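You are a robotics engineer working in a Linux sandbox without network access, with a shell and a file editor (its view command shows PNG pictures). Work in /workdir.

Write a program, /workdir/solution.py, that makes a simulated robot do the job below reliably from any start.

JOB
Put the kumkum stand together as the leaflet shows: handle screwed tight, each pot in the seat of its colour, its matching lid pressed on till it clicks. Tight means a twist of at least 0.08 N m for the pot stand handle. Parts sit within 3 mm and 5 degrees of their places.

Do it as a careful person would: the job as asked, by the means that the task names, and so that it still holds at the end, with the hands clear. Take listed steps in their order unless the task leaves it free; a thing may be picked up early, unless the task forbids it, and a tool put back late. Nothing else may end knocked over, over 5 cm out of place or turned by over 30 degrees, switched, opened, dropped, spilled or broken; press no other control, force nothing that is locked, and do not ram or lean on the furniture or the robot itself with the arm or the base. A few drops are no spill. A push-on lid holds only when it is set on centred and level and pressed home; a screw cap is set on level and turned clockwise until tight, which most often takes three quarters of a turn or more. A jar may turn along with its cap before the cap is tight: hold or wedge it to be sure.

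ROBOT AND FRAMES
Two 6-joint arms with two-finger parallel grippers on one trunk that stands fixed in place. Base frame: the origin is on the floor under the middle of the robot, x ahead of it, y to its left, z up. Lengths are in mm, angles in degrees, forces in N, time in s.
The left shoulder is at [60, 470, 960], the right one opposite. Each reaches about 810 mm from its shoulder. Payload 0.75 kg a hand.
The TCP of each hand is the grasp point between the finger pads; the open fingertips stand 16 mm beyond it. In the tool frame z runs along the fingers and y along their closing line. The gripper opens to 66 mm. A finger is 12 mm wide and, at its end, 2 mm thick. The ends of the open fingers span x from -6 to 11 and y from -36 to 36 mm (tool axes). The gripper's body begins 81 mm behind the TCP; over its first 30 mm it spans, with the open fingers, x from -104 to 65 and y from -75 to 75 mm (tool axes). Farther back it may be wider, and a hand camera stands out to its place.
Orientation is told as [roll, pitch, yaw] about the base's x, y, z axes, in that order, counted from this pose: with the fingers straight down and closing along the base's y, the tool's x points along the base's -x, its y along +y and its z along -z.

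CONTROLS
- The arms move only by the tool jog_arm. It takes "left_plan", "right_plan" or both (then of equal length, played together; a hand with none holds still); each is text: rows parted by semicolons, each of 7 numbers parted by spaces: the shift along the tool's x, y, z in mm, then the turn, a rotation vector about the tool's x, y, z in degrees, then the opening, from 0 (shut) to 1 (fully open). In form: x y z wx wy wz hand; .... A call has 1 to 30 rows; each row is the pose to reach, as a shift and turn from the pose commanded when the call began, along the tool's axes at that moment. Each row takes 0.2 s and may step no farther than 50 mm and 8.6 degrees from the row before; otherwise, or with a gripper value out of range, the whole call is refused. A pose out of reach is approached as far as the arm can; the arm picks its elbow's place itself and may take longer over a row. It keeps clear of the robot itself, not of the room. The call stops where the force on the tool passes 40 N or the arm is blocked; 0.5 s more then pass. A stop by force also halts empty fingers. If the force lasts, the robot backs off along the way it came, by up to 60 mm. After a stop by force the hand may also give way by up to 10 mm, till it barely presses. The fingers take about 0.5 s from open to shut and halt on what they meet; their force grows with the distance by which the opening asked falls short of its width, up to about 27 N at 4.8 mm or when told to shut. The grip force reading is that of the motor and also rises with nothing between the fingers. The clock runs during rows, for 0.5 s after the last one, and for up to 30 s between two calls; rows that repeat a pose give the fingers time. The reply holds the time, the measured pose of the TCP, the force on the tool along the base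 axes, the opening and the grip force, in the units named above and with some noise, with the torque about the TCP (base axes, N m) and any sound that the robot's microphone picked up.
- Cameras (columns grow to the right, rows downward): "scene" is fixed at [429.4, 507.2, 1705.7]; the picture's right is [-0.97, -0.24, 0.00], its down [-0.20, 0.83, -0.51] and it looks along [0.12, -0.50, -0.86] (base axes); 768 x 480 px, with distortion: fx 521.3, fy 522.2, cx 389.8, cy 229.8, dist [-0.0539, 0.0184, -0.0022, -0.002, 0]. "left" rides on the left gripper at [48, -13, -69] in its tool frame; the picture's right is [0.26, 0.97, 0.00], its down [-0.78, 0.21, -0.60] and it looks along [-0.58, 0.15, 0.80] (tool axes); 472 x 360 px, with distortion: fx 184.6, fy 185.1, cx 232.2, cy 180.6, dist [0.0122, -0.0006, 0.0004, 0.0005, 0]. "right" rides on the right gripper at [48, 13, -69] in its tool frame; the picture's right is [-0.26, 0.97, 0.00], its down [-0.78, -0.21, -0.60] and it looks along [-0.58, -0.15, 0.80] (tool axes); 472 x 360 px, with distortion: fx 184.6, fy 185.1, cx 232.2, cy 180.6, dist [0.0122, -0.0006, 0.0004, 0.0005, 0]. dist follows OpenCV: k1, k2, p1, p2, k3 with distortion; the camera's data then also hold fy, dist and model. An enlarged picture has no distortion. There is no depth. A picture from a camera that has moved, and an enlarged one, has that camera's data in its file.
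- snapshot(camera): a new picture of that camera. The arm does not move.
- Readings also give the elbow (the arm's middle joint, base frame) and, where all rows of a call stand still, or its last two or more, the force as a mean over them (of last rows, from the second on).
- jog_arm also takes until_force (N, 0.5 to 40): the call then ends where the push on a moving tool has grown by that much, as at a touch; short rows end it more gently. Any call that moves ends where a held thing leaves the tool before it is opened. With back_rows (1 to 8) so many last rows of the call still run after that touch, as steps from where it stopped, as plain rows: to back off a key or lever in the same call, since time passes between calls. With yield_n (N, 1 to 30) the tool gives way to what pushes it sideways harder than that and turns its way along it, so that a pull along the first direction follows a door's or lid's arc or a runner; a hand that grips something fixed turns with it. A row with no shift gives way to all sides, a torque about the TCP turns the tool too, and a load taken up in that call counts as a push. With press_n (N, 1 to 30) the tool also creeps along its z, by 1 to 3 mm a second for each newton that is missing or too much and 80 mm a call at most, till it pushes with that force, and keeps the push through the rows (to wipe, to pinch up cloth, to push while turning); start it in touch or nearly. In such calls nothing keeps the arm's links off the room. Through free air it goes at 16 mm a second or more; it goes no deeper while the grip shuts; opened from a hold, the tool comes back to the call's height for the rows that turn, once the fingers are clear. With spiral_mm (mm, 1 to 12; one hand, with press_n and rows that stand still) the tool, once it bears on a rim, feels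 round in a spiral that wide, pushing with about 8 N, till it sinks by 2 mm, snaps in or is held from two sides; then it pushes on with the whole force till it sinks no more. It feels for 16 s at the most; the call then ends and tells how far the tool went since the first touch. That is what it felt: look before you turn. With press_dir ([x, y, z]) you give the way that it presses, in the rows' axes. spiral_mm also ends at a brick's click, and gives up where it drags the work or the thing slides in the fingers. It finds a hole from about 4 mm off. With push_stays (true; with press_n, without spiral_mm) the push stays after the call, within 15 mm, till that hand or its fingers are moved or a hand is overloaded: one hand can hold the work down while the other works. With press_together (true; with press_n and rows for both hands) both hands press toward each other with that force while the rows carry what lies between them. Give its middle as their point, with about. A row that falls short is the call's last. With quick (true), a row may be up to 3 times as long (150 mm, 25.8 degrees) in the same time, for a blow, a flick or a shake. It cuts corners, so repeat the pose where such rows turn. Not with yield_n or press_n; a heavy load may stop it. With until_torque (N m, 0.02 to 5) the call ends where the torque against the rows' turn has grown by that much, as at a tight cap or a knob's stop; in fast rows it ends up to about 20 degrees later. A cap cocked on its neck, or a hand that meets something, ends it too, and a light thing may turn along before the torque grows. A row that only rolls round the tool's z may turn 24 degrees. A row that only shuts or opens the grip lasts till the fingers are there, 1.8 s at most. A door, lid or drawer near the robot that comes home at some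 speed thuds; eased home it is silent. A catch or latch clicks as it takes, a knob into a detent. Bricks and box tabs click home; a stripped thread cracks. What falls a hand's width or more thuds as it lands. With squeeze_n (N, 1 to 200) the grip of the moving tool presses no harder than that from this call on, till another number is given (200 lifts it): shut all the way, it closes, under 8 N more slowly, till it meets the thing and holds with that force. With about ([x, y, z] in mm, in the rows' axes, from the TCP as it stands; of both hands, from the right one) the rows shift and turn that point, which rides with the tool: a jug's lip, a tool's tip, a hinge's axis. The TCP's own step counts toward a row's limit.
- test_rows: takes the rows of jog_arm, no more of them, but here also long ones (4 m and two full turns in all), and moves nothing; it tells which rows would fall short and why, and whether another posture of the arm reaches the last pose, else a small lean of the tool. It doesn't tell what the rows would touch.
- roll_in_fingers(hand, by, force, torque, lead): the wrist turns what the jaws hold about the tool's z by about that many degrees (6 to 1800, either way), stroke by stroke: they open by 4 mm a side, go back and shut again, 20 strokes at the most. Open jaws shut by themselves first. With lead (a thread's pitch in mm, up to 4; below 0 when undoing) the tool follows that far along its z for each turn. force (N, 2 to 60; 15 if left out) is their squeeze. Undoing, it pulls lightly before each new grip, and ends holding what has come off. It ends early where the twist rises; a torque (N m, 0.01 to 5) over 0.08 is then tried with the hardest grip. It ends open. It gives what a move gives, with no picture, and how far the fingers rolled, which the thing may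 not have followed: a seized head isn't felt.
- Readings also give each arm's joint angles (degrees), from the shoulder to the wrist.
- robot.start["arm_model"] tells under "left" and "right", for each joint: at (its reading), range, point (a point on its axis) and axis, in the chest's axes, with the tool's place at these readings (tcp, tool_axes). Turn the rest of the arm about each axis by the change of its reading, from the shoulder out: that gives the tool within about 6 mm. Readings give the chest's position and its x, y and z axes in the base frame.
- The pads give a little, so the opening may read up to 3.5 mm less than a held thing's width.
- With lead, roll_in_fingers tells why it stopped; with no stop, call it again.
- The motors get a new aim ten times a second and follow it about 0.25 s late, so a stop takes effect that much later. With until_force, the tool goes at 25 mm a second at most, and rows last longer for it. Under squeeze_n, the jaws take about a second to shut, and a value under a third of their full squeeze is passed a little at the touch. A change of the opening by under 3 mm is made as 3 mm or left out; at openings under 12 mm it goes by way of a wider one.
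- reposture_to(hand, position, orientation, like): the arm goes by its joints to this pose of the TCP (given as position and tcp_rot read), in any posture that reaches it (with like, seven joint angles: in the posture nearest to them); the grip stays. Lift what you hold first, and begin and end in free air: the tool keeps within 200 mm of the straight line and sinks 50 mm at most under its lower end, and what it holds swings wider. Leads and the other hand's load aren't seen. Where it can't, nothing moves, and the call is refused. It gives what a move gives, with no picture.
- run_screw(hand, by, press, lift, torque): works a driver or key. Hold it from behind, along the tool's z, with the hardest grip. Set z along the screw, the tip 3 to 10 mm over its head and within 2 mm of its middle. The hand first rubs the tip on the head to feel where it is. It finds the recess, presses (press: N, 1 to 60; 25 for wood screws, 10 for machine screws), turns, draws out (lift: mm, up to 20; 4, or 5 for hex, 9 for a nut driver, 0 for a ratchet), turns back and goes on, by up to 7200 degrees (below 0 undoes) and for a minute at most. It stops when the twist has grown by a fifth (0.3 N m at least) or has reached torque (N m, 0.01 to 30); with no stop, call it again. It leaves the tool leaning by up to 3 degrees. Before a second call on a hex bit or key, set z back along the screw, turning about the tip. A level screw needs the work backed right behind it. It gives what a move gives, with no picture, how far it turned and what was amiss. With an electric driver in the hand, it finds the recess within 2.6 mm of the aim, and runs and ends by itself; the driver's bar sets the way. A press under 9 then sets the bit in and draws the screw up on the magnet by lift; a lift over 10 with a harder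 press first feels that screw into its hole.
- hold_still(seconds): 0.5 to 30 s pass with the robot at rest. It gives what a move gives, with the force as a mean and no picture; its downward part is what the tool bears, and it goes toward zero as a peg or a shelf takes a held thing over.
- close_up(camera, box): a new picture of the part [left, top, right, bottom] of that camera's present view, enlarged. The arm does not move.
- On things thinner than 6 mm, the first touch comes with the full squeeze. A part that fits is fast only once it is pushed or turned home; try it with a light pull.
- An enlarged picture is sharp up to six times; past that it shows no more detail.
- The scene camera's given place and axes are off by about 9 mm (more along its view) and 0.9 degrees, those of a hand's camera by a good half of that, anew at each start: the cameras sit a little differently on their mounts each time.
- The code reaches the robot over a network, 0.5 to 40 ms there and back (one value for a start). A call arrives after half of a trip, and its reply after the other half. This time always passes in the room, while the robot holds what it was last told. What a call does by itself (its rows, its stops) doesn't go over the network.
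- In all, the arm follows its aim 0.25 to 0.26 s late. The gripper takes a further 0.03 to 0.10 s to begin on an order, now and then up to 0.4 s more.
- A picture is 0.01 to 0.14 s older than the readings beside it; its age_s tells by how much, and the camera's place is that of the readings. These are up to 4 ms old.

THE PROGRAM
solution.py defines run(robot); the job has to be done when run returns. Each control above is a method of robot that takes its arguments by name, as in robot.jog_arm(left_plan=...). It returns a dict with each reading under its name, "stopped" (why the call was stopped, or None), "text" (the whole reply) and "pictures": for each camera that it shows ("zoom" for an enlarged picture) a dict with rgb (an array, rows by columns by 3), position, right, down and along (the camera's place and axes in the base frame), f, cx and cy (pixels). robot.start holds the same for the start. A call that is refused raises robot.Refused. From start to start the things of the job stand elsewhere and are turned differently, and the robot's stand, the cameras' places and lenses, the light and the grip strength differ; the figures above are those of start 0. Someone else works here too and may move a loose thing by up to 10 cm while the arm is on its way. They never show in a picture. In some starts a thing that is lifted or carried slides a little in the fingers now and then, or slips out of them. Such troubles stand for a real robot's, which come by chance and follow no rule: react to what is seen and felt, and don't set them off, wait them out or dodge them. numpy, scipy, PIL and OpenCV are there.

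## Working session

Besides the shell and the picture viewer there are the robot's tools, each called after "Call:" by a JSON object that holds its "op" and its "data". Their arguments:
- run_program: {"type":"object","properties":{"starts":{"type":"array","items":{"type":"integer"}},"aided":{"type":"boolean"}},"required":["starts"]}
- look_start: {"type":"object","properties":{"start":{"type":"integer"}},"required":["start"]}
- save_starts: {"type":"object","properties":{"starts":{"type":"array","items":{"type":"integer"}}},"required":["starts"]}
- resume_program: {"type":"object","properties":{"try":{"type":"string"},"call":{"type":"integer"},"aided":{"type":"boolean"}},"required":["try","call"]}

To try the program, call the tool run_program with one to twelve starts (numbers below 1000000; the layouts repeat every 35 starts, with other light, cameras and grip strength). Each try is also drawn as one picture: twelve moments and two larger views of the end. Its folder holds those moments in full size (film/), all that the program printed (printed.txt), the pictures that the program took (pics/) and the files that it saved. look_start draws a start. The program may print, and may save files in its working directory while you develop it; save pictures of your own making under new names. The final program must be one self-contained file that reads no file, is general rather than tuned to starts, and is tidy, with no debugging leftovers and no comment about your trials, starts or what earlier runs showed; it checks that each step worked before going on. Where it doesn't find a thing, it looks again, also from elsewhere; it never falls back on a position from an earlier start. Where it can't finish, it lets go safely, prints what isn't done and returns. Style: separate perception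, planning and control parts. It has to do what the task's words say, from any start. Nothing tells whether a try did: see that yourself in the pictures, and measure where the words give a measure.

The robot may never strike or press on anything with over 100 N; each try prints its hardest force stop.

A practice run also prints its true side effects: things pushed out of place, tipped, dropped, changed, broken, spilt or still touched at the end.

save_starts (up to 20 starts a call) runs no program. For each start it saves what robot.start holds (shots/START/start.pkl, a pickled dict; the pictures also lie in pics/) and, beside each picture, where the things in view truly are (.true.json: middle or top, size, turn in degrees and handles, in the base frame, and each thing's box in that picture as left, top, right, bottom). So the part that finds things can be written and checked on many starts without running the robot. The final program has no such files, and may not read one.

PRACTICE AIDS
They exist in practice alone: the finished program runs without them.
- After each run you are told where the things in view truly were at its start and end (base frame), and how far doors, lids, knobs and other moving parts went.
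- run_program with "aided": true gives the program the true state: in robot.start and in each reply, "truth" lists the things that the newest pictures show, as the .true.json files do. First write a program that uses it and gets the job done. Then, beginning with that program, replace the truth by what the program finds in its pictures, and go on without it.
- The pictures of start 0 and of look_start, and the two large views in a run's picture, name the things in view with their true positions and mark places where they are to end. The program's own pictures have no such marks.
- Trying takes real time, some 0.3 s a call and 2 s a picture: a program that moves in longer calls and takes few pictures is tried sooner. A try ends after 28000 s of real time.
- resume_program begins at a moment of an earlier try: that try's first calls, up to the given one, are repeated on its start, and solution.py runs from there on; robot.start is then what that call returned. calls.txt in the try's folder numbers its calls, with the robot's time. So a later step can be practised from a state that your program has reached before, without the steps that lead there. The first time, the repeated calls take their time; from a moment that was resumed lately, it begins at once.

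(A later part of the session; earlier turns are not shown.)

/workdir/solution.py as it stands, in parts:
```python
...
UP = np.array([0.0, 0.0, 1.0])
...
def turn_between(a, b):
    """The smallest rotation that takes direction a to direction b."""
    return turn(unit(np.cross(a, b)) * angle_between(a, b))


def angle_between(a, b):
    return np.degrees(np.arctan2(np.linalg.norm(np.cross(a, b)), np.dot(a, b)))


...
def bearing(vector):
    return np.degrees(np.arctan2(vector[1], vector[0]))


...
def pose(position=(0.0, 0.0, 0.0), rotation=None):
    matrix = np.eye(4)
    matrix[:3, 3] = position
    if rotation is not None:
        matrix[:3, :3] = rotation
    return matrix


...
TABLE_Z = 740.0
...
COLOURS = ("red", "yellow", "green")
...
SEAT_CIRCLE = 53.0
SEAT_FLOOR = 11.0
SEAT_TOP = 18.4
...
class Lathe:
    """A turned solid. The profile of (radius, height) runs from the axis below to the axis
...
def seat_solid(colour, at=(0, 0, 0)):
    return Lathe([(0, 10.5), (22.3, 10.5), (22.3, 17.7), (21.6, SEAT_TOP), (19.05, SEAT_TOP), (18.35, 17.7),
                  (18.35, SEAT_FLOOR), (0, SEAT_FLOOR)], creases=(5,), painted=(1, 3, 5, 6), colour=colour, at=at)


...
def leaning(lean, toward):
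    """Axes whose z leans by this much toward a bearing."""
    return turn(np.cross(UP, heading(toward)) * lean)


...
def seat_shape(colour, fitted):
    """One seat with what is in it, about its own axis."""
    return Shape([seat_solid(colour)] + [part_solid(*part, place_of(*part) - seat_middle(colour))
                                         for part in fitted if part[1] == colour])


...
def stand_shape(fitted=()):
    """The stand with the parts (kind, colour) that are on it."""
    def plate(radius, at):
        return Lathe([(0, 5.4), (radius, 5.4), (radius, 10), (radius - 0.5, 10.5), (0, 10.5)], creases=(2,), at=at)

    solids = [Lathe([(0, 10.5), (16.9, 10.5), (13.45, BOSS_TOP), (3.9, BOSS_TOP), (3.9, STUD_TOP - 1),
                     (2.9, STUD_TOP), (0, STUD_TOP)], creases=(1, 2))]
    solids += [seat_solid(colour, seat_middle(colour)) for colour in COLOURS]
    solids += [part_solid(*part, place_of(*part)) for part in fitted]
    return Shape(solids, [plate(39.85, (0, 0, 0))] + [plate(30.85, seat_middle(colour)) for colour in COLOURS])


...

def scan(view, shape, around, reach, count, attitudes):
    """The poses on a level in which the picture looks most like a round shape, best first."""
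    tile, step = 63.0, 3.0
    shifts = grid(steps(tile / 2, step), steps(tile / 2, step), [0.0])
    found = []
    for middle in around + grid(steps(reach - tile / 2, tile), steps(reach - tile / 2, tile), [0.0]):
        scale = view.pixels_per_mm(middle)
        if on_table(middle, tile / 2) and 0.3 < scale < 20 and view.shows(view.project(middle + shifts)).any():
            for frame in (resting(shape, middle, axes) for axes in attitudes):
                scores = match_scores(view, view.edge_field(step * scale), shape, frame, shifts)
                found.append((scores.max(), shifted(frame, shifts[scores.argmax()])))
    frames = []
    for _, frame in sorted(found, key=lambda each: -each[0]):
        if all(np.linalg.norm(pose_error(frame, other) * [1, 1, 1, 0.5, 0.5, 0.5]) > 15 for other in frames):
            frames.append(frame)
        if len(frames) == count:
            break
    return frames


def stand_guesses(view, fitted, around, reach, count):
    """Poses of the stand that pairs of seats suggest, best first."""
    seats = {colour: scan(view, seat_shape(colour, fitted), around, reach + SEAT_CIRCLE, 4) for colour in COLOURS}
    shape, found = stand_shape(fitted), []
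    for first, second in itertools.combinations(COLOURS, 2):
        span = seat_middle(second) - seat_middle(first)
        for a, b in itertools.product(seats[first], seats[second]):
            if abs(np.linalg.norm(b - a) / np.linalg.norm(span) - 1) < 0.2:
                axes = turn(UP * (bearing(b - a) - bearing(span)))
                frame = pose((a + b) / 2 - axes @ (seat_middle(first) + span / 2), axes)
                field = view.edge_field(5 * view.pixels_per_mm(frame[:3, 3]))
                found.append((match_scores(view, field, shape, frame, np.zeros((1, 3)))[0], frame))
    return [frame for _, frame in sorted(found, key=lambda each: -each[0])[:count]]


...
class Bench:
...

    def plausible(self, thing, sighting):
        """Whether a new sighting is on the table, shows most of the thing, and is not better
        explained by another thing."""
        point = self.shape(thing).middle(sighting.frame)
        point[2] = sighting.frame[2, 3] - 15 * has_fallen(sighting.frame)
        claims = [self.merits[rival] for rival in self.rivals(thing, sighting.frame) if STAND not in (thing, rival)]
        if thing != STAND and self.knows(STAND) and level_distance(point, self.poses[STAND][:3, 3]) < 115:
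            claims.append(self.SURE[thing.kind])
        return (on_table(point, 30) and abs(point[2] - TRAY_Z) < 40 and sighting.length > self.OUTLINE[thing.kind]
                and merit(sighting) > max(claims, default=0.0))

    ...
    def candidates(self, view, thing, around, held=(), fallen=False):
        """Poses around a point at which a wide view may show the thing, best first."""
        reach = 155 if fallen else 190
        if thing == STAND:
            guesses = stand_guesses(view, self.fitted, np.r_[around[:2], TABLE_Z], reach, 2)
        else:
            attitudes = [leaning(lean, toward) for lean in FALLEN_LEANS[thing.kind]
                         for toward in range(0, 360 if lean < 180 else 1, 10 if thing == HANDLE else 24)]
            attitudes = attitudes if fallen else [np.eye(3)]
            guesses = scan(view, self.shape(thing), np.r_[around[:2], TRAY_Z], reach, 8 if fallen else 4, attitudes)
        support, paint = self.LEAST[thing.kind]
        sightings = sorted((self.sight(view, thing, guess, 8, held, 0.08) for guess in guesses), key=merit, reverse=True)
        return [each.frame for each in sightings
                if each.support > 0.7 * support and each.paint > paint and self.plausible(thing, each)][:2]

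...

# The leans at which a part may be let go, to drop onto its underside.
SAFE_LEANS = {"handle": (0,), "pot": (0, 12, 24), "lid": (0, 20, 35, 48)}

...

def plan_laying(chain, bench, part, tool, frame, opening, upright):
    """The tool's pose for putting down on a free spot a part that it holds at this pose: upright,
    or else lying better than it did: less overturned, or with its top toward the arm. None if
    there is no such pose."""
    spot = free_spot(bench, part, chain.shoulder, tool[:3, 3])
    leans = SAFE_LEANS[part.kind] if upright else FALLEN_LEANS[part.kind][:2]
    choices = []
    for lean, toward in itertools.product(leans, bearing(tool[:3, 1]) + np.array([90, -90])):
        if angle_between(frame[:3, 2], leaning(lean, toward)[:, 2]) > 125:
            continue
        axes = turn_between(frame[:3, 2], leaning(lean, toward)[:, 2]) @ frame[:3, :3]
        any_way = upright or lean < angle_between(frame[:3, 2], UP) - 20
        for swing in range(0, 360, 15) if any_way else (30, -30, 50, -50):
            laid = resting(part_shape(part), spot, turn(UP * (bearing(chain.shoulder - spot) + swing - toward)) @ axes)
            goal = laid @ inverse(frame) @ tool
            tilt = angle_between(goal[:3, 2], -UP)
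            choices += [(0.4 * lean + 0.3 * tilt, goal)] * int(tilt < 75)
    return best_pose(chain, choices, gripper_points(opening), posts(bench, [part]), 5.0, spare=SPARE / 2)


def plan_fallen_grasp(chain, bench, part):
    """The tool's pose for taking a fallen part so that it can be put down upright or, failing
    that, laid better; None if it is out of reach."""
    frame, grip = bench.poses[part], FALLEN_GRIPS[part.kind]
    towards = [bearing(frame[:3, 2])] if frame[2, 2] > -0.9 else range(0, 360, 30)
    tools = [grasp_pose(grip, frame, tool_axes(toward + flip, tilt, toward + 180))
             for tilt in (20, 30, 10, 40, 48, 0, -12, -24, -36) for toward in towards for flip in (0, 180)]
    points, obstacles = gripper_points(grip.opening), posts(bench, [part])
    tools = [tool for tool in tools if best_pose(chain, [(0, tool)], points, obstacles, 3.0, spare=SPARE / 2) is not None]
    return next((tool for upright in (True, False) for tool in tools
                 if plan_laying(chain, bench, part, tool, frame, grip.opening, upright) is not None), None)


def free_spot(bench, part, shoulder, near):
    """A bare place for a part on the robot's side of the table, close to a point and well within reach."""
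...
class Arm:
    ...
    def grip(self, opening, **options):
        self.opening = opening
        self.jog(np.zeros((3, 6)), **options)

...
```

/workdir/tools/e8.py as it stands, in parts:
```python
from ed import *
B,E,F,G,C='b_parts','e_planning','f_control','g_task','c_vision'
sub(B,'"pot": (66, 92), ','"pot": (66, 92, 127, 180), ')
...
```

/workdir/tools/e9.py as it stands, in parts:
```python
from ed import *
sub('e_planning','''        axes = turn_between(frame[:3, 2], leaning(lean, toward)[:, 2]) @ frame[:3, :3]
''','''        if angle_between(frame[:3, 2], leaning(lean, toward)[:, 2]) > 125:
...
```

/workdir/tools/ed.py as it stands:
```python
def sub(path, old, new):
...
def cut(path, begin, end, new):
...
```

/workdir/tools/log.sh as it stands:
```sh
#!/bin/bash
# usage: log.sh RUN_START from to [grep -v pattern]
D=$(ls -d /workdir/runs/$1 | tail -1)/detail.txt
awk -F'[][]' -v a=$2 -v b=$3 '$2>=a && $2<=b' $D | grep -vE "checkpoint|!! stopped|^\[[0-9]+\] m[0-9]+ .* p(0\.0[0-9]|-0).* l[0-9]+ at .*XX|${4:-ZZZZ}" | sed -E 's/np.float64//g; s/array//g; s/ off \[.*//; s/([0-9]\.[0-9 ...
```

```bash
cd /workdir; cat src/g_task.py
```

```text
# ----------------------------------------------------------------------------------------
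# Control: finding, taking and placing things
# ----------------------------------------------------------------------------------------

SQUEEZE = 30.0
STAND_LIFT = 24.0
LOW, HIGH = TABLE_Z + 28, TABLE_Z + 130


def box_around(shape, frame, margin):
    reach = shape.radius + margin
    return apply(frame, [heading(angle) * reach + UP * z for angle in range(0, 360, 45) for z in (0, shape.height)])


class Worker:
    """Both arms, of which one works while the other waits aside, and what that one holds."""

    def __init__(self, robot):
        self.arms = [Arm(robot, "left"), Arm(robot, "right")]
        self.arm = self.arms[1]
        self.bench = Bench()
        self.held = self.in_hand = self.grip = None
        self.stand_seen_by = None

    # Moving about

    def travel(self, goal, floor=LOW):
        arm, points = self.arm, gripper_points(round(self.arm.width))
        if self.held:
            points = np.vstack([points, load_points(self.held, self.in_hand)])
        around = self.bench.poses.get(STAND, pose(WORK_SPOT))[:3, 3]
        stops = plan_route(arm.chain, arm.joints, goal, points, posts(self.bench), around, floor)
        last = arm.chain.posture(goal)
        if stops is None or last is None:
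            raise Trouble(f"the {arm.side} arm has no free way to {goal[:3, 3].round()}")
        for stop in stops + [last]:
            if np.abs(stop - arm.joints).max() > 0.5:
                arm.follow(arm.chain.path(arm.joints, stop, 22.0 if self.held else 30.0))

    def park(self):
        """Takes the arm aside. It sinks only once it is over the table."""
        aside = pose(self.arm.chain.shoulder * [0, 0.75, 0] + [360, 0, 930], tool_axes(0, 10))
        self.travel(aside, max(HIGH, self.arm.tool[2, 3] - 12))

    def arm_for(self, point, reach=590):
        """The working arm if a point is within this reach of it, or else the nearer one."""
        def distance(arm):
            return level_distance(point, arm.chain.shoulder)

        return self.arm if distance(self.arm) < reach else min(self.arms, key=distance)

    def change_to(self, arm):
        if arm is not self.arm:
            self.park()
            self.arm = arm

    # Finding things

    def load(self):
        """What the arm holds, as something that may hide other things."""
        return [(self.bench.shape(self.held), self.arm.tool @ self.in_hand)] if self.held else []

    def record(self, thing, sighting):
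        frame, arm = sighting.frame, self.arm
        far = max(np.linalg.norm(frame[:3, 3] - apply(arm.tool, arm.mount[:3, 3])) / 150, 1)
        if thing == STAND:
            frame, self.stand_seen_by = arm.learn_level(frame, TABLE_Z, np.array([1.0, 0.5]) * far ** 2), arm
        elif self.bench.rivals(thing, frame) == [] and angle_between(frame[:3, 2], UP) < 8:
            frame = arm.learn_level(frame, TRAY_Z - 1, np.array([3.0, 2.0]) * far ** 2)
        self.bench.enter(thing, frame, merit(sighting))

    def zoom_on(self, thing, frame, reach, spin=None):
        """Measures a thing near a pose in an enlarged picture; None if it is not there."""
        view = self.arm.look(box_around(self.bench.shape(thing), frame, reach + 4))
        sighting = self.bench.sight(view, thing, frame, reach, self.load(), spin=spin or reach / 2,
                                    doubt=(25, 25, 15, 3, 3, 10) if reach > 9 else (6, 6, 2, 0.8, 0.8, spin or 2))
        return sighting if self.bench.convincing(thing, sighting) else None

    def check(self, thing, reach, spin=None):
        """Measures a thing anew near where it was last seen; False if it is not there."""
        sighting = self.zoom_on(thing, self.bench.poses[thing], reach, spin)
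        if sighting:
            self.record(thing, sighting)
        return bool(sighting)

    def expect(self, thing, reach, spin=None):
        if not self.check(thing, reach, spin):
            self.bench.doubt(thing)
            raise Trouble(f"{name_of(thing)} is not seen where it was")

    def sight_in_place(self, part):
        return self.bench.sight_in_place(self.arm.look(box_around(part_shape(part), self.bench.place(part), 12)), part)

    def face(self, point, distance, swing=0.0):
        """Brings the camera to where it sees a point aslant. Returns whether there is such a place."""
        tool = vantage(self.arm.chain, self.arm.mount, point, distance, swing)
        if tool is not None:
            self.travel(tool, HIGH)
        return tool is not None

    def survey(self, things, point, swing, fallen):
        """Looks over the table around a point for these things, standing or also fallen."""
        if not self.held:
            self.change_to(self.arm_for(point))
        if not self.face(point, 280, swing):
            return
        arm, bench = self.arm, self.bench
        view = arm.look(point + grid([-130, 130], [-150, 150], [0, 70]))
        for thing, lying in itertools.product(things, (False, True)[:1 + fallen]):
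            if bench.is_sure(thing):
                continue
            for frame in bench.candidates(view.seen_from(arm.tool @ arm.mount), thing, point, self.load(), lying):
                sighting = None if bench.is_sure(thing) else self.zoom_on(thing, frame, 10)
                least = bench.SURE[thing.kind] if lying else bench.merits.get(thing, 0.0)
                if sighting and bench.plausible(thing, sighting) and merit(sighting) > least:
                    self.record(thing, sighting)

    def search(self, things):
        """Looks from one place after another till these things are found."""
        bench = self.bench
        hints = [bench.poses[thing][:3, 3] for thing in things if thing in bench.poses]
        for thing in things:
            bench.doubt(thing)
        for count, (point, swing) in enumerate(lookouts(hints), 1):
            self.survey(things, point, swing, STAND not in things)
            if all(map(bench.is_sure if count < (3 if STAND in things else 7) else bench.knows, things)):
                return
        raise Trouble(", ".join(name_of(thing) for thing in things if not bench.knows(thing)) + " could not be found")

    # Taking and setting down

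    def grasp_for(self, thing, tilts):
        tool = plan_grasp(self.arm.chain, self.bench, thing, tilts)
        if tool is None:
            self.bench.doubt(thing)
            raise Trouble(f"{name_of(thing)} is out of reach")
        return tool

    def take(self, thing, tilts):
        """Comes down on a thing, measuring it twice on the way, and grips it."""
        arm = self.arm
        grip = self.grip = grip_for(self.bench, thing)
        tool = self.grasp_for(thing, tilts)
        aslant = unit(tool[:3, 0] * [1, 1, 0]) * (60 if grip is GRIPS["handle"] else 0)
        self.travel(shifted(tool, UP * 55 + aslant))
        arm.grip(FULL_OPENING)
        self.expect(thing, 30)
        tool = self.grasp_for(thing, tilts)
        axes = tool[:3, :3]
        arm.move(shifted(tool, UP * (14 if grip.height > 50 else 26)), step=15.0)
        self.expect(thing, 8)
        arm.grip(grip.opening)
        tool = grasp_pose(grip, self.bench.poses[thing], axes)
        arm.move(shifted(tool, UP * 8), step=8.0)
        arm.settle(tool, 1.0, grip.pad)
        self.in_hand = inverse(arm.tool) @ self.bench.poses[thing]
        self.in_hand[1, 3] -= apply(self.in_hand, UP * grip.height)[1]
        arm.grip(0.0, squeeze_n=SQUEEZE)
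        self.held = thing
        if not self.feels_held():
            self.held = None
            self.bench.doubt(thing)
            raise Trouble(f"the fingers closed to {arm.width} mm on {name_of(thing)}")

    def feels_held(self):
        return -5 < self.arm.width - self.grip.width < 3

    def pick_up(self, part, tilts=PART_TILTS):
        self.take(part, tilts)
        self.bench.remove(part)
        self.arm.rise(24)
        self.check_hold()

    def check_hold(self):
        """Measures how the held part sits in the fingers."""
        arm, shape = self.arm, self.bench.shape(self.held)
        view = arm.look(box_around(shape, arm.tool @ self.in_hand, 10)).seen_from(arm.mount)
        sighting = locate_in_hand(view, shape, self.in_hand)
        if not (self.feels_held() and self.bench.convincing(self.held, sighting)):
            raise Trouble(f"{name_of(self.held)} is not seen in the fingers")
        self.in_hand = sighting.frame

    def let_go(self):
        """Opens the fingers, draws them clear and notes where the thing was left."""
        arm = self.arm
        self.bench.enter(self.held, arm.tool @ self.in_hand)
        arm.relax()
        arm.grip(self.grip.opening)
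        self.held = None
        arm.rise(48)
        arm.grip(FULL_OPENING)

    def set_down(self):
        """Puts the held part on a free spot, upright if that can be done."""
        arm, part = self.arm, self.held
        for upright in (True, False):
            tool = plan_laying(arm.chain, self.bench, part, arm.tool, arm.tool @ self.in_hand, self.grip.opening, upright)
            if tool is not None:
                self.travel(shifted(tool, UP * 22))
                arm.settle(shifted(tool, UP * 12), 2.0)
                self.touch_down(tool)
                return self.bench.doubt(part)
        raise Trouble(f"{name_of(part)} cannot be set down")

    def carry_stand(self):
        """Lifts the stand just off the table and sets it down on the work spot."""
        self.take(STAND, STAND_TILTS)
        tools = plan_carry(self.arm.chain, self.bench, self.arm.tool)
        for tool in tools:
            self.arm.move(shifted(tool, UP * STAND_LIFT), step=14.0, learn=False)
        self.touch_down(tools[-1])
        self.expect(STAND, 15, spin=30)

    def touch_down(self, tool):
        """Sinks step by step toward a pose till the held part is borne, and lets go."""
        for above in np.arange(self.arm.tool[2, 3] - tool[2, 3] - 4, -20, -4):
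            if self.arm.lower(tool, -above) > above + 4:
                break
        self.let_go()

    def leave_here(self):
        """Lowers what is held onto whatever is under it, and lets go."""
        if self.held:
            self.touch_down(shifted(self.arm.tool, UP * (TABLE_Z - (self.arm.tool @ self.in_hand)[2, 3])))

    def bring_over(self, gap, reach):
        """Holds a part this far over its place on the stand, both freshly measured."""
        self.check_hold()
        self.expect(STAND, reach)
        tool = aligned(self.arm.tool, self.in_hand, self.bench.place(self.held))
        self.arm.settle(shifted(tool, UP * gap), 0.7, self.in_hand[:3, 3])
        return tool

    def offer(self, depth):
        """Sets the held part into its place, which it enters this far before it is home.
        Returns how far above its place it has come to rest."""
        arm, part = self.arm, self.held
        tool = plan_placing(arm.chain, self.bench, part, self.in_hand, self.bench.place(part), arm.field_of_view(arm.width))
        if tool is None:
            raise Trouble(f"{name_of(part)} cannot be brought to its place")
        self.travel(shifted(tool, UP * (depth + 24)))
        self.bring_over(depth + 10, 25)
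        tool = self.bring_over(depth + 3, 6)
        arm.settle(shifted(tool, UP * (depth + 1.5)), 0.7, self.in_hand[:3, 3])
        arm.lower(tool, 2 - depth)
        return arm.lower(tool, 4)

    def free_hand(self):
        """After a step has gone wrong: leaves the hand empty, open and clear of the table."""
        arm = self.arm
        arm.relax()
        if self.held and arm.width < self.grip.width / 2:
            self.bench.poses[self.held] = pose(np.r_[(arm.tool @ self.in_hand)[:2, 3], TABLE_Z])
            self.bench.doubt(self.held)
            self.held = None
        if self.held == STAND:
            self.leave_here()
        elif self.held:
            arm.rise(max(TABLE_Z + 45 - (arm.tool @ self.in_hand)[2, 3], 15))
            if not self.bench.knows(STAND):
                self.search([STAND])
            self.set_down()
        else:
            arm.grip(min(arm.width + 20, FULL_OPENING))
            arm.rise(max(HIGH + 16 - arm.tool[2, 3], 5))
            arm.grip(FULL_OPENING)


# ----------------------------------------------------------------------------------------
# The job, step by step
# ----------------------------------------------------------------------------------------

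TIGHT = 0.13
STROKE = 160.0
ATTEMPTS = 6


class Job:
    def __init__(self, robot):
        self.robot = robot
        self.worker = Worker(robot)
        self.bench = self.worker.bench
        self.threaded = self.tight = False

    def get_ready(self):
        for arm in self.worker.arms:
            self.worker.change_to(arm)
        self.worker.search([STAND, *PARTS])

    def find(self, thing, reach=590):
        """Makes sure of where a thing is, stands it up if it has fallen, and gives the work to
        the arm that reaches it."""
        bench, worker = self.bench, self.worker
        for _ in range(5):
            if not bench.knows(thing):
                worker.search([thing])
            worker.change_to(worker.arm_for(bench.poses[thing][:3, 3], reach))
            if not has_fallen(bench.poses[thing]):
                return
            worker.pick_up(thing)
            worker.set_down()
        raise Trouble(f"{name_of(thing)} does not stay upright")

    def bring_stand(self, within):
        """Brings the stand to where both arms reach all its seats from above. A handle that is
        on it but not yet screwed in is put aside first."""
        bench, worker = self.bench, self.worker
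        if not bench.knows(STAND):
            worker.search([STAND])
        if level_distance(bench.poses[STAND][:3, 3], WORK_SPOT) < within:
            return
        self.find(STAND)
        if HANDLE in bench.fitted and not self.threaded:
            bench.loosen(HANDLE, bench.place(HANDLE))
        if bench.knows(HANDLE) and STAND in bench.rivals(HANDLE, bench.poses[HANDLE]):
            worker.pick_up(HANDLE)
            worker.set_down()
        self.tight = False
        worker.carry_stand()

    def fetch(self, part):
        """Picks up a part, once the stand is so placed that the same arm can fit it."""
        worker = self.worker
        for within in (40, 8):
            self.bring_stand(within)
            if part != HANDLE and (not self.tight or abs(askew(self.bench.poses[STAND])) > 20):
                self.fit_handle()
            self.find(part)
            if worker.stand_seen_by is not worker.arm:
                worker.search([STAND])
                self.find(part)
            tilts = placeable_tilts(worker.arm.chain, self.bench, part)
            if tilts:
                return worker.pick_up(part, tilts)
        raise Trouble(f"the place of {name_of(part)} is out of reach")

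    def confirm(self, part, fast=False):
        """Looks whether a part that was let go is in its place. If not, it counts as loose again,
        unless it is known to be fast."""
        bench, worker = self.bench, self.worker
        bench.fit(part)
        sightings = []
        for swing in [None] * (part != HANDLE) + [0.0, 35.0, -35.0]:
            if swing is not None:
                worker.face(bench.place(part)[:3, 3] + UP * 25, 190, swing)
            if not worker.check(STAND, 8):
                worker.expect(STAND, 20, spin=40)
            sightings += filter(None, [worker.sight_in_place(part)])
            if sightings and is_home(sightings[-1].frame, bench.place(part)):
                return
        if fast and any(is_home(each.frame, bench.place(part), 1.6) for each in sightings):
            return
        bench.loosen(part, max(sightings, key=merit).frame if sightings else bench.place(part))
        if not sightings:
            bench.doubt(part)
        raise Trouble(f"{name_of(part)} is not seen in its place")

    # The handle

    def fit_handle(self):
        self.find(STAND, 545)
        if plan_grasp(self.worker.arm.chain, self.bench, STAND, [0]) is None:
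            self.bring_stand(8)
        if HANDLE not in self.bench.fitted:
            self.set_handle()
        self.screw_handle()

    def set_handle(self):
        self.threaded = self.tight = False
        self.fetch(HANDLE)
        rest = self.worker.offer(11.0)
        if rest > 8:
            raise Trouble(f"the handle came to rest {rest:.0f} mm above its place")
        self.worker.let_go()
        self.bench.fit(HANDLE)

    def grip_handle(self):
        """Takes the handle anew with the wrist turned back. Returns how far the stand has turned
        clockwise since it was last seen, and the twist that the wrist's own friction shows."""
        worker, arm, grip = self.worker, self.worker.arm, self.worker.grip
        arm.relax()
        arm.grip(grip.opening)
        arm.roll(-STROKE - 6 - arm.wrist, 22)
        arm.roll(6, 2)
        friction = arm.twist(2)
        before = bearing(self.bench.poses[STAND][:3, 0])
        if not worker.check(STAND, 8) and not worker.check(STAND, 6, spin=180):
            worker.expect(STAND, 25)
        sighting = worker.sight_in_place(HANDLE)
        if not (sighting and is_home(sighting.frame, self.bench.place(HANDLE), 1.5)):
            worker.held = None
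            worker.free_hand()
            self.confirm(HANDLE, fast=self.threaded)
            raise Trouble("the handle was not seen between the fingers")
        tool = aligned(arm.tool, inverse(grasp_pose(grip, np.eye(4), FINGERS_DOWN)), self.bench.poses[STAND])
        arm.settle(shifted(tool, UP * 2), 0.8)
        worker.in_hand = inverse(arm.tool) @ self.bench.poses[STAND]
        arm.grip(0.0, squeeze_n=SQUEEZE)
        if not worker.feels_held():
            raise Trouble(f"the fingers closed to {arm.width} mm on the handle")
        return wrap(before - bearing(self.bench.poses[STAND][:3, 0])), friction

    def tighten(self, friction):
        """Presses the stand to the table and turns the handle slowly. Returns whether the twist
        is firmly there; gives up early where the handle still runs free."""
        arm, twists, tight = self.worker.arm, [], False
        arm.press(9)
        while len(twists) < 20 and not tight and (len(twists) < 5 or np.mean(twists[-3:]) > 0.045):
            arm.roll(4, 1, press_n=9 if len(twists) < 9 else 14)
            twists.append(arm.twist() - friction)
            tight = twists[-1] > TIGHT and arm.twist(3) - friction > TIGHT
        arm.roll(-1.0, 1)
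        arm.ease()
        return tight

    def screw_handle(self):
        """Turns the handle, only ever clockwise, till it is tight and the stand, which then goes
        with it, has one seat pointing away from the robot."""
        self.find(STAND, 545)
        worker, arm = self.worker, self.worker.arm
        worker.take(STAND, [0])
        self.tight = False
        for strokes in range(14):
            if self.tight:
                arm.move(shifted(arm.tool, UP * 4), learn=False)
                arm.roll((askew(self.bench.poses[STAND]) - 2) % 120, 8)
                resisted = True
            else:
                arm.move(shifted(arm.tool, -UP * (12 if strokes > 1 else 1)), learn=False)
                resisted = not arm.roll(STROKE - arm.wrist, 14, until_torque=0.06)
            dragged, friction = self.grip_handle()
            self.threaded = True
            self.tight = (resisted or abs(dragged) > 8) and self.tighten(friction)
            if self.tight and abs(askew(self.bench.poses[STAND])) < 12:
                worker.in_hand = inverse(arm.tool) @ self.bench.poses[STAND]
                worker.let_go()
                return self.confirm(HANDLE, fast=True)
        raise Trouble("the handle does not get tight")

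    # The pots and their lids

    def seat_pot(self, pot):
        self.fetch(pot)
        for _ in range(3):
            if self.worker.offer(SEAT_TOP - SEAT_FLOOR) < 3:
                self.worker.let_go()
                return self.confirm(pot)
            self.worker.arm.rise(20)
        raise Trouble(f"{name_of(pot)} does not go into its seat")

    def press_lid(self, lid):
        self.fetch(lid)
        arm = self.worker.arm
        clicks = arm.clicks
        for _ in range(3):
            self.worker.offer(POT_TOP - LID_ON_POT)
            for force in (10, 16, 22, 27, 30):
                if arm.clicks == clicks:
                    arm.press(force)
            arm.ease()
            if arm.clicks > clicks:
                self.worker.let_go()
                return self.confirm(lid, fast=True)
            arm.rise(20)
        raise Trouble(f"{name_of(lid)} does not click")

    # The whole

    def steps(self):
        return ([("find the stand and its parts", self.get_ready),
                 ("screw the handle on tight", self.fit_handle)]
                + [(f"seat {name_of(pot)}", functools.partial(self.seat_pot, pot)) for pot in POTS]
                + [(f"press on {name_of(lid)}", functools.partial(self.press_lid, lid)) for lid in LIDS]
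                + [("draw the hands clear", self.worker.park)])

    def attempt(self, step, attempts=ATTEMPTS):
        """Does a step, beginning anew with a free hand after each trouble. Returns whether it worked."""
        for count in range(attempts):
            try:
                if count:
                    self.worker.free_hand()
                step()
                return True
            except (Trouble, self.robot.Refused) as trouble:
                print(f"Trouble: {trouble}")
        return False

    def run(self):
        steps = self.steps()
        for number, (_, step) in enumerate(steps):
            if not self.attempt(step):
                if not self.attempt(self.worker.free_hand, 2):
                    self.attempt(self.worker.leave_here, 1)
                self.attempt(self.worker.park, 2)
                print("Not done: " + "; ".join(name for name, _ in steps[number:]))
                return
        print("The kumkum stand is put together.")


def run(robot):
    Job(robot).run()
```

```bash
cd /workdir; cat tools/ed.py; cat tools/t_fall.py; cat tools/probe.sh; ls tools; python tools/t_fall.py 044_start11 pot red 185 190 1
```

```text
def sub(path, old, new):
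    path='/workdir/'+(path if '.' in path else 'src/'+path+'.py'); s=open(path).read(); assert s.count(old)==1,(path,old[:60],s.count(old)); open(path,'w').write(s.replace(old,new))
def cut(path, begin, end, new):
    path='/workdir/'+(path if '.' in path else 'src/'+path+'.py'); s=open(path).read(); i=s.index(begin); j=s.index(end,i) if end else len(s); open(path,'w').write(s[:i]+new+s[j:])
import pickle,sys,time
sys.path.insert(0,'/workdir/tools')
from lib import *
np.set_printoptions(suppress=True,precision=0)
run,kind,colour,a,b_,every=sys.argv[1:7]; th=Thing(kind,None if colour=='-' else colour)
V=[v for v in pickle.load(open(f'/workdir/runs/{run}/views.pkl','rb')) if int(a)<=v['n']<=int(b_)][::int(every)]
IM=[]
for v in V:
    view=View(v['pic'],v['tool']@v['mount']); view.mask_fingers(v['tool'],v['width']); b=Bench(); b.fitted=tuple(Thing(*f) for f in v["fitted"] if Thing(*f)!=th)
    for k,f in v['poses'].items():
        if Thing(*k)!=th: b.enter(Thing(*k),f)
    ray=view.camera[:3,2]; point=view.eye+ray*(TRAY_Z-view.eye[2])/ray[2]; t=time.time()
    out=[]; best=None
    for fallen in(True,):
      for f in b.candidates(view,th,point,fallen=fallen):
        s=b.sight(view,th,f,4); out.append(f'{b.shape(th).middle(s.frame)} L{angle_between(s.frame[:3,2],UP):.0f} az{bearing(s.frame[:3,2]):.0f} s{s.support:.2f} p{s.paint:.2f}')
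        if fallen and (best is None or merit(s)>merit(best)): best=s
    if best:
        im=view.rgb[:,:,::-1].copy(); sh=b.shape(th); P,_=seen_outline(view,sh,best.frame,2.); c=view.project(sh.middle(best.frame)[None])[0]; r=view.pixels_per_mm(sh.middle(best.frame))*(sh.height/2+25); k=150/r
        im=cv2.warpAffine(im,np.array([[k,0,150-k*c[0]],[0,k,150-k*c[1]]]),(300,300),flags=cv2.INTER_CUBIC)
        for u in (view.project(apply(best.frame,P))-c)*k+150: cv2.circle(im,(int(u[0]),int(u[1])),1,(255,0,255),-1)
        IM.append(im[::-1,::-1]); cv2.imwrite('/workdir/view/a.png',np.hstack(IM[:5]))
    print(v['n'],point[:2],f'{time.time()-t:.0f}s',' | '.join(out))
#!/bin/bash
# usage: probe.sh file [checkpoint] -> solution.py = lib + dev harness + file
cd /workdir; cat src/[a-z]_*.py > tools/lib.py; { cat tools/lib.py tools/dev.py $1; if [ -n "$2" ]; then echo "RESUME='/workdir/$2'"; python -c "import pickle,sys;print('call',pickle.load(open('$2','rb'))['n'],file=sys.stderr)"; else echo "RESUME=None"; fi; } > solution.py; python -m py_compile solution.py
an1.py
an2.pkl
an2.py
an3.py
build.sh
cal_all.py
cal_finger.py
cal_pot.py
dbg.py
det.pkl
dev.py
e1.py
e2.py
e3.py
e4.py
e5.py
e6.py
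e7.py
e8.py
e9.py
ed.py
edges.py
exp_base.py
geo.py
lathe0.py
lib.py
log.sh
montage.py
none.py
p1.py
p10.py
p11.py
p2.py
p3.py
p4.py
p5.py
p6.py
p7.py
p8.py
p9.py
par.pkl
probe.sh
raw.py
shapefit.py
sheet.py
smoke.py
t.py
t_body.py
t_det.py
t_det2.py
t_fall.py
t_plan.py
t_reach.py
t_right.py
t_x.py
185 [485. 129.] 15s 
186 [484. 130.] 4s 
188 [481. 218.] 16s 
190 [653. 209.] 12s 
```

```bash
cd /workdir; cat tools/dev.py; ls runs/044_start11 | head; W=130 tools/log.sh 044_start11 178 200 "xxxx" | head -60
```

```text
# ---- development harness
import pickle, base64, time, traceback
np.set_printoptions(suppress=True,precision=1,linewidth=200)
class Counting:
    def __init__(s,r): s.r=r; s.n=0; s.start=r.start
    def __getattr__(s,k):
        f=getattr(s.r,k)
        if k=='Refused': return f
        def g(**kw):
            s.n+=1; d=f(**kw); s.last=d
            if 'pictures' in d and 'zoom' in d['pictures']: s.pic=d['pictures']['zoom']
            for l in d['text'].split('\n'):
                if any(w in l.lower() for w in('sound','heard','click','thud','crack')): LOG(f'!! {l}')
            if d.get('stopped'): LOG('!! stopped',d['stopped'])
            return d
        return g
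ROBOT=None; DETAIL=open('detail.txt','w'); VIEWS=[]; OVER=[]
def LOG(*a): _print(f'[{ROBOT.n}]',*a,file=DETAIL,flush=True)
def overlay(view,items,text=''):
    im=view.rgb[:,:,::-1].copy(); im[view.clear==0]=im[view.clear==0]//2+[60,0,0]
    for k,(shape,frame) in enumerate(items):
        P,_=seen_outline(view,shape,frame,2.)
        for u in view.project(apply(frame,P)):
            if np.abs(u).max()<5000: cv2.circle(im,(int(u[0]*8),int(u[1]*8)),6,(255,0,255),-1,cv2.LINE_AA,3)
    im=np.ascontiguousarray(im[::-1,::-1]); cv2.putText(im,text,(3,16),0,.55,(255,255,255),2); return im
_measure=measure
def measure(view,shape,frame,prior,doubt,others=(),**kw):
    m=_measure(view,shape,frame,prior,doubt,others,**kw); k=len(OVER); OVER.append(0)
    what=('stand' if not shape.is_round else f'{shape.solids[-1].colour} r{shape.radius:.0f}')
    LOG(f'm{k}',what,f's{m.support:.2f} p{m.paint:.2f} l{m.length:.0f}','at',m.frame[:3,3],'d',pose_error(prior,m.frame))
    cv2.imwrite(f'm{k:03d}.jpg',overlay(view,[(shape,m.frame)],f'm{k} [{ROBOT.n}] {m.support:.2f} {m.paint:.2f}'),[1,80]); return m
_look=Arm.look
def look(s,points=None):
    v=_look(s,points); w=JOB.worker
    VIEWS.append(dict(n=ROBOT.n,side=s.side,pic=ROBOT.pic,tool=s.tool,mount=s.mount,width=s.width,poses={tuple(k):f for k,f in w.bench.poses.items()},fitted=[tuple(f) for f in w.bench.fitted],held=w.held and tuple(w.held),in_hand=w.in_hand)); return v
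Arm.look=look
def trace(cls,name,show=None):
    f=getattr(cls,name)
    def g(s,*a,**k):
        d=' '.join(x.side if isinstance(x,Arm) else name_of(x) if isinstance(x,Thing) else str([name_of(t)[4:] for t in x]) if isinstance(x,list) and x and isinstance(x[0],Thing) else str(x) if isinstance(x,np.ndarray) and x.size==3 else '' for x in a).strip()
        if not show: LOG('>',name,d)
        r=f(s,*a,**k)
        if show: LOG(' ',name,show(s,r,*a))
        return r
    setattr(cls,name,g)
trace(Arm,'settle',lambda s,r,g,*a:pose_error(s.tool,g)); trace(Arm,'lower',lambda s,r,g,b:f'beyond {b:.1f} rest {r:.1f} err {pose_error(s.tool,g)}'); trace(Arm,'grip',lambda s,r,*a:f"{s.width} {s.reply[s.side+'_grasp_force']}")
trace(Arm,'twist',lambda s,r,*a:f'{r:.3f} {a} wrist {s.wrist:.0f}'); trace(Arm,'press',lambda s,r,f,*a:f"{f} {s.tool[:3,3]} {r.get(s.side+'_mean force')}")
trace(Job,'grip_handle',lambda s,r:f'{r} wrist {s.worker.arm.wrist:.0f}')
trace(Worker,'record',lambda s,r,t,g:f'{name_of(t)} {merit(g):.2f} {s.bench.poses[t][:3,3]} {bearing(s.bench.poses[t][:3,0]):.0f} off {s.arm.offsets}')
for n in 'park survey search take pick_up let_go set_down offer free_hand carry_stand'.split(): trace(Worker,n)
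for n in 'bring_stand confirm set_handle tighten screw_handle seat_pot press_lid'.split(): trace(Job,n)
_route=plan_route
def plan_route(chain,*a):
    t=time.process_time(); r=_route(chain,*a); LOG('  route',r and [chain.tool(q)[:3,3].round().astype(int).tolist() for q in r],f'{time.process_time()-t:.1f}s'); return r
_grasp=plan_grasp
def plan_grasp(chain,*a):
    r=_grasp(chain,*a); LOG('  grasp',r is not None and (r[:3,3],round(angle_between(r[:3,2],-UP)),chain.posture(r))); return r
_print=print
def print(*a): LOG('##',*a); _print(f'[{ROBOT.n}]',*[str(x).replace('; the commanded pose is now the measured one','').replace(' (the readings are from after the stop)','') for x in a])
def checkpoint(name,step):
    w=JOB.worker; T=lambda d:{tuple(k):f for k,f in d.items()}
    st=dict(grip=w.grip and tuple(w.grip),tight=JOB.tight,threaded=JOB.threaded,n=ROBOT.n,step=step,start=ROBOT.start,arms=[{k:v for k,v in a.__dict__.items() if k not in('robot','chain')} for a in w.arms],arm=w.arms.index(w.arm),seen=w.stand_seen_by and w.arms.index(w.stand_seen_by),poses=T(w.bench.poses),merits=T(w.bench.merits),fitted=[tuple(f) for f in w.bench.fitted],held=w.held and tuple(w.held),in_hand=w.in_hand)
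    pickle.dump(st,open(f'ck_{name}.pkl','wb')); LOG('checkpoint',name)
_steps=Job.steps; FIRST=0; LAST=99
def steps_(s):
    def wrap_(k,f):
        def g():
            COUNT[k]=COUNT.get(k,0)+1; checkpoint(f'{k}_{COUNT[k]}',k); f()
        return g
    return [(n,wrap_(k,f)) for k,(n,f) in enumerate(_steps(s))][FIRST:LAST]
_screw=Job.screw_handle
def screw_(s):
    COUNT['s']=COUNT.get('s',0)+1; checkpoint(f"s_{COUNT['s']}",1); _screw(s)
Job.screw_handle=screw_
def truth(*names):
    a=JOB.worker.arm; T=ROBOT.snapshot(camera=a.side)['truth']; T=T['things'] if isinstance(T,dict) else T
    T={t['name']:t for t in T}; return [T.get(n) for n in names]
def htruth():
    h,s=truth('pot stand handle','three-seat pot stand')
    if not(h and s): return None
    return f"h {h['centre']} tilt {h['tilt']} yaw {h['yaw']:.0f} z {h['foot_top_z'][0]} stand {s['centre'][:2]} {s['yaw']:.0f}"
COUNT={}; Job.steps=steps_
def make_job(robot):
    global ROBOT,JOB,FIRST
    ROBOT=Counting(robot)
    if RESUME:
        st=pickle.load(open(RESUME,'rb')); ROBOT.start=st['start']; ROBOT.n=st['n']; FIRST=st['step']
    JOB=j=Job(ROBOT); w=j.worker
    if RESUME:
        for a,d in zip(w.arms,st['arms']): a.__dict__.update(d)
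        j.tight=st.get("tight",False); j.threaded=st.get("threaded",False); T=lambda d:{Thing(*k):f for k,f in d.items()}
        w.arm=w.arms[st['arm']]; w.stand_seen_by=None if st['seen'] is None else w.arms[st['seen']]
        w.bench.poses=T(st['poses']); w.bench.merits=T(st['merits']); w.bench.fitted=tuple(Thing(*f) for f in st['fitted']); w.held=st['held'] and Thing(*st['held']); w.in_hand=st["in_hand"]; w.grip=st.get("grip") and Grip(*st["grip"])
    return j
def probe(j): j.run()
def run(robot):
    t=time.time()
    try: probe(make_job(robot))
    except Exception: print(traceback.format_exc()[-450:])
    pickle.dump(VIEWS,open('views.pkl','wb')); print('real',round(time.time()-t))
_jog=Arm.jog
def jog_(s,rows,**k):
    w0=s.width; r=_jog(s,rows,**k)
    if JOB.worker.held and s.opening==0 and abs(s.width-w0)>0.45: LOG('  width',w0,s.width)
    return r
Arm.jog=jog_
calls.txt
detail.txt
film
film.png
m000.jpg
m001.jpg
m002.jpg
m003.jpg
m004.jpg
m005.jpg
[181] > search ['red pot']
[181] > survey ['red pot'] [352. 180. 745.]
[181] route [[360, 177, 892], [276, 274, 900]] 0.0s
[185] m0 red r23 s0.30 p0.42 l319 at [280.6 70.2 734.4] d [3.6 -7.8 -10.6 3.5 -1.3 -0.1]
[185] m1 red r23 s0.53 p0.02 l450 at [484.4 155.2 743.5] d [6.4 -3.8 -1.5 -3.9 -3.3 0.2]
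[185] m2 red r23 s0.33 p0.18 l392 at [293.1 142.1 737. ] d [1.1 -7.9 -8. -5.2 0.7 -1.1]
[185] m3 red r23 s0.36 p0.02 l287 at [444.6 282.7 750.2] d [-3.4 -2.3 5.2 -4.5 -1.8 -1.7]
[186] m4 red r23 s0.35 p0.31 l406 at [297.8 129.4 726.4] d [4.7 -12.8 -10.5 0.6 0.1 -0. ]
[186] m5 red r23 s0.44 p0.89 l140 at [302.5 37.9 762. ] d [4.9 -4.2 -6.9 2.2 2.1 11.1]
[186] m6 red r23 s0.38 p0.86 l108 at [294.1 38.2 754.7] d [-2.8 -8.1 -6.2 -1.2 -0.2 -6.7]
[186] m7 red r23 s0.44 p0.86 l127 at [291.9 37.1 754.9] d [10.3 -7.2 -6. -1.1 -1.2 11.9]
[186] m8 red r23 s0.39 p0.83 l115 at [303.4 39.9 762.4] d [-2.6 -10. -6.5 2.3 2.2 -9.9]
[186] m9 red r23 s0.40 p0.75 l190 at [302. 55.2 761. ] d [-2.8 4.4 0.2 -3. -3.3 -4.1]
[186] m10 red r23 s0.44 p0.85 l144 at [294.5 40.2 769.5] d [6.7 3.4 0.6 2.2 1. 19.3]
[186] m11 red r23 s0.62 p0.38 l284 at [298.9 121.4 781.3] d [0.9 1.4 1.7 -2.5 1.6 -0.3]
[186] m12 red r23 s0.37 p0.50 l192 at [281. 64.6 780.7] d [-2.7 24.1 11.8 1.4 -0.4 4.2]
[186] > survey ['red pot'] [352. 180. 745.]
[186] route [[276, 274, 901], [236, 213, 900]] 0.0s
[188] m13 red r23 s0.39 p0.52 l416 at [249.7 97.3 765.3] d [-9.3 19.3 20.3 -0.8 -1.5 1.3]
[188] m14 red r23 s0.46 p0.02 l287 at [275.8 -14.2 740.4] d [4.8 -11.2 -4.6 4.6 -2.3 2.9]
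[188] m15 red r23 s0.35 p0.02 l400 at [527.5 246.1 734.3] d [19.5 0.1 -10.7 -0.8 1. -3. ]
[188] m16 red r23 s0.53 p0.02 l226 at [360. 21. 718.5] d [26. -27. -26.5 1.9 -2.5 0. ]
[188] m17 red r23 s0.38 p0.77 l402 at [282.2 51.3 755. ] d [-1.6 -8.4 -5.8 2. 2.6 -12. ]
[188] m18 red r23 s0.36 p0.51 l408 at [266.5 52.1 745.7] d [12.4 -10.9 -15.2 0.9 -0.5 6.7]
[188] m19 red r23 s0.40 p0.59 l414 at [275. 52.6 743. ] d [14.3 -6.7 -17.9 1.4 0. 3.9]
[188] m20 red r23 s0.34 p0.62 l442 at [245. 83.1 753. ] d [3.4 -7.3 -7.9 -0.9 -2.1 -4.5]
[188] m21 red r23 s0.68 p0.36 l389 at [287. 122.3 772. ] d [4. -3.7 -7.6 -1.8 3.5 -3.4]
[188] m22 red r23 s0.39 p0.54 l432 at [248.8 101.3 764.6] d [0.4 2.5 3.8 0.9 0.2 -9. ]
[188] m23 red r23 s0.26 p0.44 l184 at [299. 45. 734.7] d [21.6 -29.8 -26.2 0.7 2.9 -7.5]
[188] m24 red r23 s0.31 p0.42 l422 at [283.8 76.1 756.8] d [3.3 -8.2 -4.1 -0.5 -2. -12.3]
[188] > survey ['red pot'] [510. 220. 745.]
[188] route [[234, 215, 898], [411, 290, 900]] 0.0s
[190] m25 red r23 s0.42 p0.02 l449 at [567.2 240.5 735.2] d [9.2 -3.5 -9.8 -0.9 5.9 -0.9]
[190] m26 red r23 s0.27 p0.02 l264 at [382.4 19.5 735.7] d [4.4 -17.5 -9.3 -0.5 -0.4 0. ]
[190] m27 red r23 s0.56 p0.03 l234 at [482.8 150.6 747. ] d [-0.2 -0.4 2. -4. -1.3 0.2]
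[190] m28 red r23 s0.40 p0.02 l488 at [728.1 114.6 743.5] d [-0.9 -3.4 -1.5 -3.4 -1. -0.3]
[190] m29 red r23 s0.52 p0.02 l409 at [577.2 239.2 769.3] d [13.2 -1.8 -10.3 0.1 -4.4 -0. ]
[190] m30 red r23 s0.62 p0.02 l232 at [481.1 154.5 789.7] d [-4.9 6.5 10.1 -2.7 -0.9 -0.1]
[190] m31 red r23 s0.53 p0.02 l354 at [543.1 246.9 777.4] d [2. 2.9 -2.2 -1.3 -0.1 -9.1]
[190] m32 red r23 s0.47 p0.02 l257 at [544.6 248.1 776.4] d [2.2 -1.5 -3.2 0.2 -0.6 6.1]
[190] m33 red r23 s0.47 p0.03 l235 at [495.7 152.1 767. ] d [-2.8 4.4 6.2 -0.4 -1.8 -0.4]
[190] m34 red r23 s0.45 p0.04 l215 at [467.3 163.8 779.7] d [-0.1 4.1 0.1 -1. 2.4 -11.4]
[190] m35 red r23 s0.40 p0.03 l154 at [470.2 165.2 779. ] d [2.5 3.9 -0.6 1.8 1.7 -3.1]
[190] m36 red r23 s0.40 p0.02 l307 at [545. 249.4 776.6] d [-0.7 -4.8 -3. 0.9 -1.7 22.5]
[190] > survey ['red pot'] [510. -240. 745.]
[190] > park 
[190] route [[411, 290, 906], [360, 353, 930]] 0.0s
[192] route [[359, -352, 927], [406, -303, 894]] 0.0s
[195] m37 red r23 s0.34 p0.40 l419 at [466.7 -307.2 754.8] d [-4.3 1.8 9.8 2.2 1. -0.1]
[195] m38 red r23 s0.45 p0.59 l436 at [514.6 -302. 712.9] d [28.6 4. -32.1 0.8 -7.2 0. ]
[195] m39 red r23 s0.33 p0.02 l265 at [363.1 -163.1 734.6] d [0.1 7.9 -10.4 -1.9 2.4 0.3]
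[195] m40 red r23 s0.40 p0.02 l419 at [475.7 -236.8 753. ] d [-7.3 -5.8 8. -1.9 1. -0. ]
[195] m41 red r23 s0.39 p0.33 l427 at [509.7 -300.6 754.8] d [8.2 2.1 -6.1 1.2 -3.4 5.7]
[195] m42 red r23 s0.46 p0.31 l433 at [510.1 -305.4 755.5] d [8.6 6.8 -5.4 -0. -4.4 8. ]
[195] m43 red r23 s0.45 p0.32 l433 at [508.8 -298.4 755. ] d [10. -4.7 -5.8 1.2 -3.6 -12.3]
[195] m44 red r23 s0.34 p0.56 l422 at [515.4 -290.1 736.3] d [27.5 -0.8 -24.6 1.2 -1.5 -9.8]
[195] m45 red r23 s0.39 p0.26 l431 at [513.7 -300.9 756.7] d [7.8 1.5 -12.2 -0.2 1. 1.2]
[195] m46 red r23 s0.40 p0.43 l451 at [510.6 -295.1 757.6] d [10.6 0.7 -11.3 1.4 -1.9 -0.3]
[195] m47 red r23 s0.39 p0.53 l445 at [512.3 -310.9 756.6] d [12.3 8.3 -12.4 0.9 2.1 12.6]
[195] m48 red r23 s0.41 p0.53 l444 at [512.5 -310.7 756.5] d [9.6 -1.1 -12.5 0.8 2. -10.9]
```

```bash
cd /workdir/tools; cat > e10.py <<'EOF'
from ed import *
sub('c_vision','def scan(view, shape, around, reach, count, attitudes):','def scan(view, shape, around, reach, count, attitudes=(np.eye(3),)):')
sub('c_vision','''    seats = {colour: scan(view, seat_shape(colour, fitted), around, reach + SEAT_CIRCLE, 4) for colour in COLOURS}
''','''    seats = {colour: [frame[:3, 3] for frame in scan(view, seat_shape(colour, fitted), around, reach + SEAT_CIRCLE, 4)]
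             for colour in COLOURS}
''')
sub('c_vision','np.r_[around[:2], TABLE_Z], reach, 2)','np.r_[around[:2], TABLE_Z + PLATE_TOP], reach, 2)')
sub('b_parts','SEAT_FLOOR = 11.0','PLATE_TOP = 10.5\nSEAT_FLOOR = 11.0')
sub('b_parts','Lathe([(0, 10.5), (22.3, 10.5), (22.3, 17.7), (21.6, SEAT_TOP), (19.05, SEAT_TOP), (18.35, 17.7),\n                  (18.35, SEAT_FLOOR), (0, SEAT_FLOOR)], creases=(5,), painted=(1, 3, 5, 6), colour=colour, at=at)',
 'Lathe([(0, PLATE_TOP), (22.3, PLATE_TOP), (22.3, 17.7), (21.6, SEAT_TOP), (19.05, SEAT_TOP), (18.35, 17.7),\n                  (18.35, SEAT_FLOOR), (0, SEAT_FLOOR)], creases=(5,), painted=(1, 3, 5, 6), colour=colour, at=at)')
sub('b_parts','return Lathe([(0, 5.4), (radius, 5.4), (radius, 10), (radius - 0.5, 10.5), (0, 10.5)], creases=(2,), at=at)',
 'return Lathe([(0, 5.4), (radius, 5.4), (radius, 10), (radius - 0.5, PLATE_TOP), (0, PLATE_TOP)],\n                     creases=(2,), at=at)')
sub('b_parts','Lathe([(0, 10.5), (16.9, 10.5), (13.45','Lathe([(0, PLATE_TOP), (16.9, PLATE_TOP), (13.45')
sub('c_vision','def plausible(self, thing, sighting):','def plausible(self, thing, sighting, slack=0.0):')
sub('c_vision','claims.append(self.SURE[thing.kind])','claims.append(self.SURE[thing.kind] - slack)')
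sub('c_vision','each.paint > paint and self.plausible(thing, each)][:2]','each.paint > paint and self.plausible(thing, each, 0.15)][:2]')
sub('e_planning','''# The leans at which a part may be let go, to drop onto its underside.
SAFE_LEANS = {"handle": (0,), "pot": (0, 12, 24), "lid": (0, 20, 35, 48)}''','''# The leans at which a part may be let go. From the first ones it drops onto its underside; at
# the later ones it stays lying, and has to be taken once more.
LAYING_LEANS = {"handle": [(0,), (90,)], "pot": [(0, 12, 24), (66, 92), (127, 180)], "lid": [(0, 20, 35, 48), (122,)]}''')
cut('e_planning','def plan_laying','        for swing in range(0, 360, 15) if any_way','''def plan_laying(chain, bench, part, tool, frame, opening, leans):
    """The tool's pose for putting down on a free spot, at one of these leans, a part that it holds
    at this pose. If the part stays on its side, its top comes to point toward the arm. None if
    there is no such pose."""
    spot = free_spot(bench, part, chain.shoulder, tool[:3, 3])
    choices = []
    for lean, toward in itertools.product(leans, bearing(tool[:3, 1]) + np.array([90, -90])):
        if angle_between(frame[:3, 2], leaning(lean, toward)[:, 2]) > 125:
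            continue
        axes = turn_between(frame[:3, 2], leaning(lean, toward)[:, 2]) @ frame[:3, :3]
        any_way = not 60 < lean < 125 or lean < angle_between(frame[:3, 2], UP) - 20
''')
sub('e_planning','''for upright in (True, False) for tool in tools
                 if plan_laying(chain, bench, part, tool, frame, grip.opening, upright)''','''for leans in LAYING_LEANS[part.kind] for tool in tools
                 if plan_laying(chain, bench, part, tool, frame, grip.opening, leans)''')
sub('g_task','''        for upright in (True, False):
            tool = plan_laying(arm.chain, self.bench, part, arm.tool, arm.tool @ self.in_hand, self.grip.opening, upright)''','''        for leans in LAYING_LEANS[part.kind]:
            tool = plan_laying(arm.chain, self.bench, part, arm.tool, arm.tool @ self.in_hand, self.grip.opening, leans)''')
EOF
python e10.py; cd ..; tools/probe.sh tools/none.py; cat tools/smoke.py | head -30; python tools/smoke.py | tail -5; python -m pyflakes solution.py 2>&1 | head
```

```text
import pickle,runpy,os,sys,ast,builtins
os.makedirs('/tmp/smoke',exist_ok=True); os.chdir('/tmp/smoke')
src=open('/workdir/solution.py').read()
g=runpy.run_path('/workdir/solution.py')
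tree=ast.parse(src); bound={n.id for n in ast.walk(tree) if isinstance(n,ast.Name) and not isinstance(n.ctx,ast.Load)}|{n.arg for n in ast.walk(tree) if isinstance(n,ast.arg)}|{n.name for n in ast.walk(tree) if isinstance(n,(ast.FunctionDef,ast.ExceptHandler))}
print('unbound',{n.id for n in ast.walk(tree) if isinstance(n,ast.Name)}-bound-set(g)-set(dir(builtins)))
class R:
    class Refused(Exception): pass
    start=pickle.load(open('/workdir/shots/0/start.pkl','rb'))
    def jog_arm(s,**k): raise SystemExit('first jog ok')
g['run'](R())
unbound set()
python3.13: No module named pyflakesfirst jog ok
```

```bash
cd /workdir/tools; cat > e10.py <<'EOF'
from ed import *
sub('e_planning','''    choices = []
    for lean, toward in itertools.product(leans, bearing(tool[:3, 1]) + np.array([90, -90])):
        if angle_between(frame[:3, 2], leaning(lean, toward)[:, 2]) > 125:''','''    choices, present = [], angle_between(frame[:3, 2], UP)
    for lean, toward in itertools.product(leans, bearing(tool[:3, 1]) + np.array([90, -90])):
        if lean > max(present + 30, 60) or angle_between(frame[:3, 2], leaning(lean, toward)[:, 2]) > 125:''')
sub('e_planning','or lean < angle_between(frame[:3, 2], UP) - 20','or lean < present - 20')
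EOF
python e10.py; cd ..; tools/probe.sh tools/none.py; python tools/smoke.py | tail -5
```

```text
unbound set()first jog ok
```

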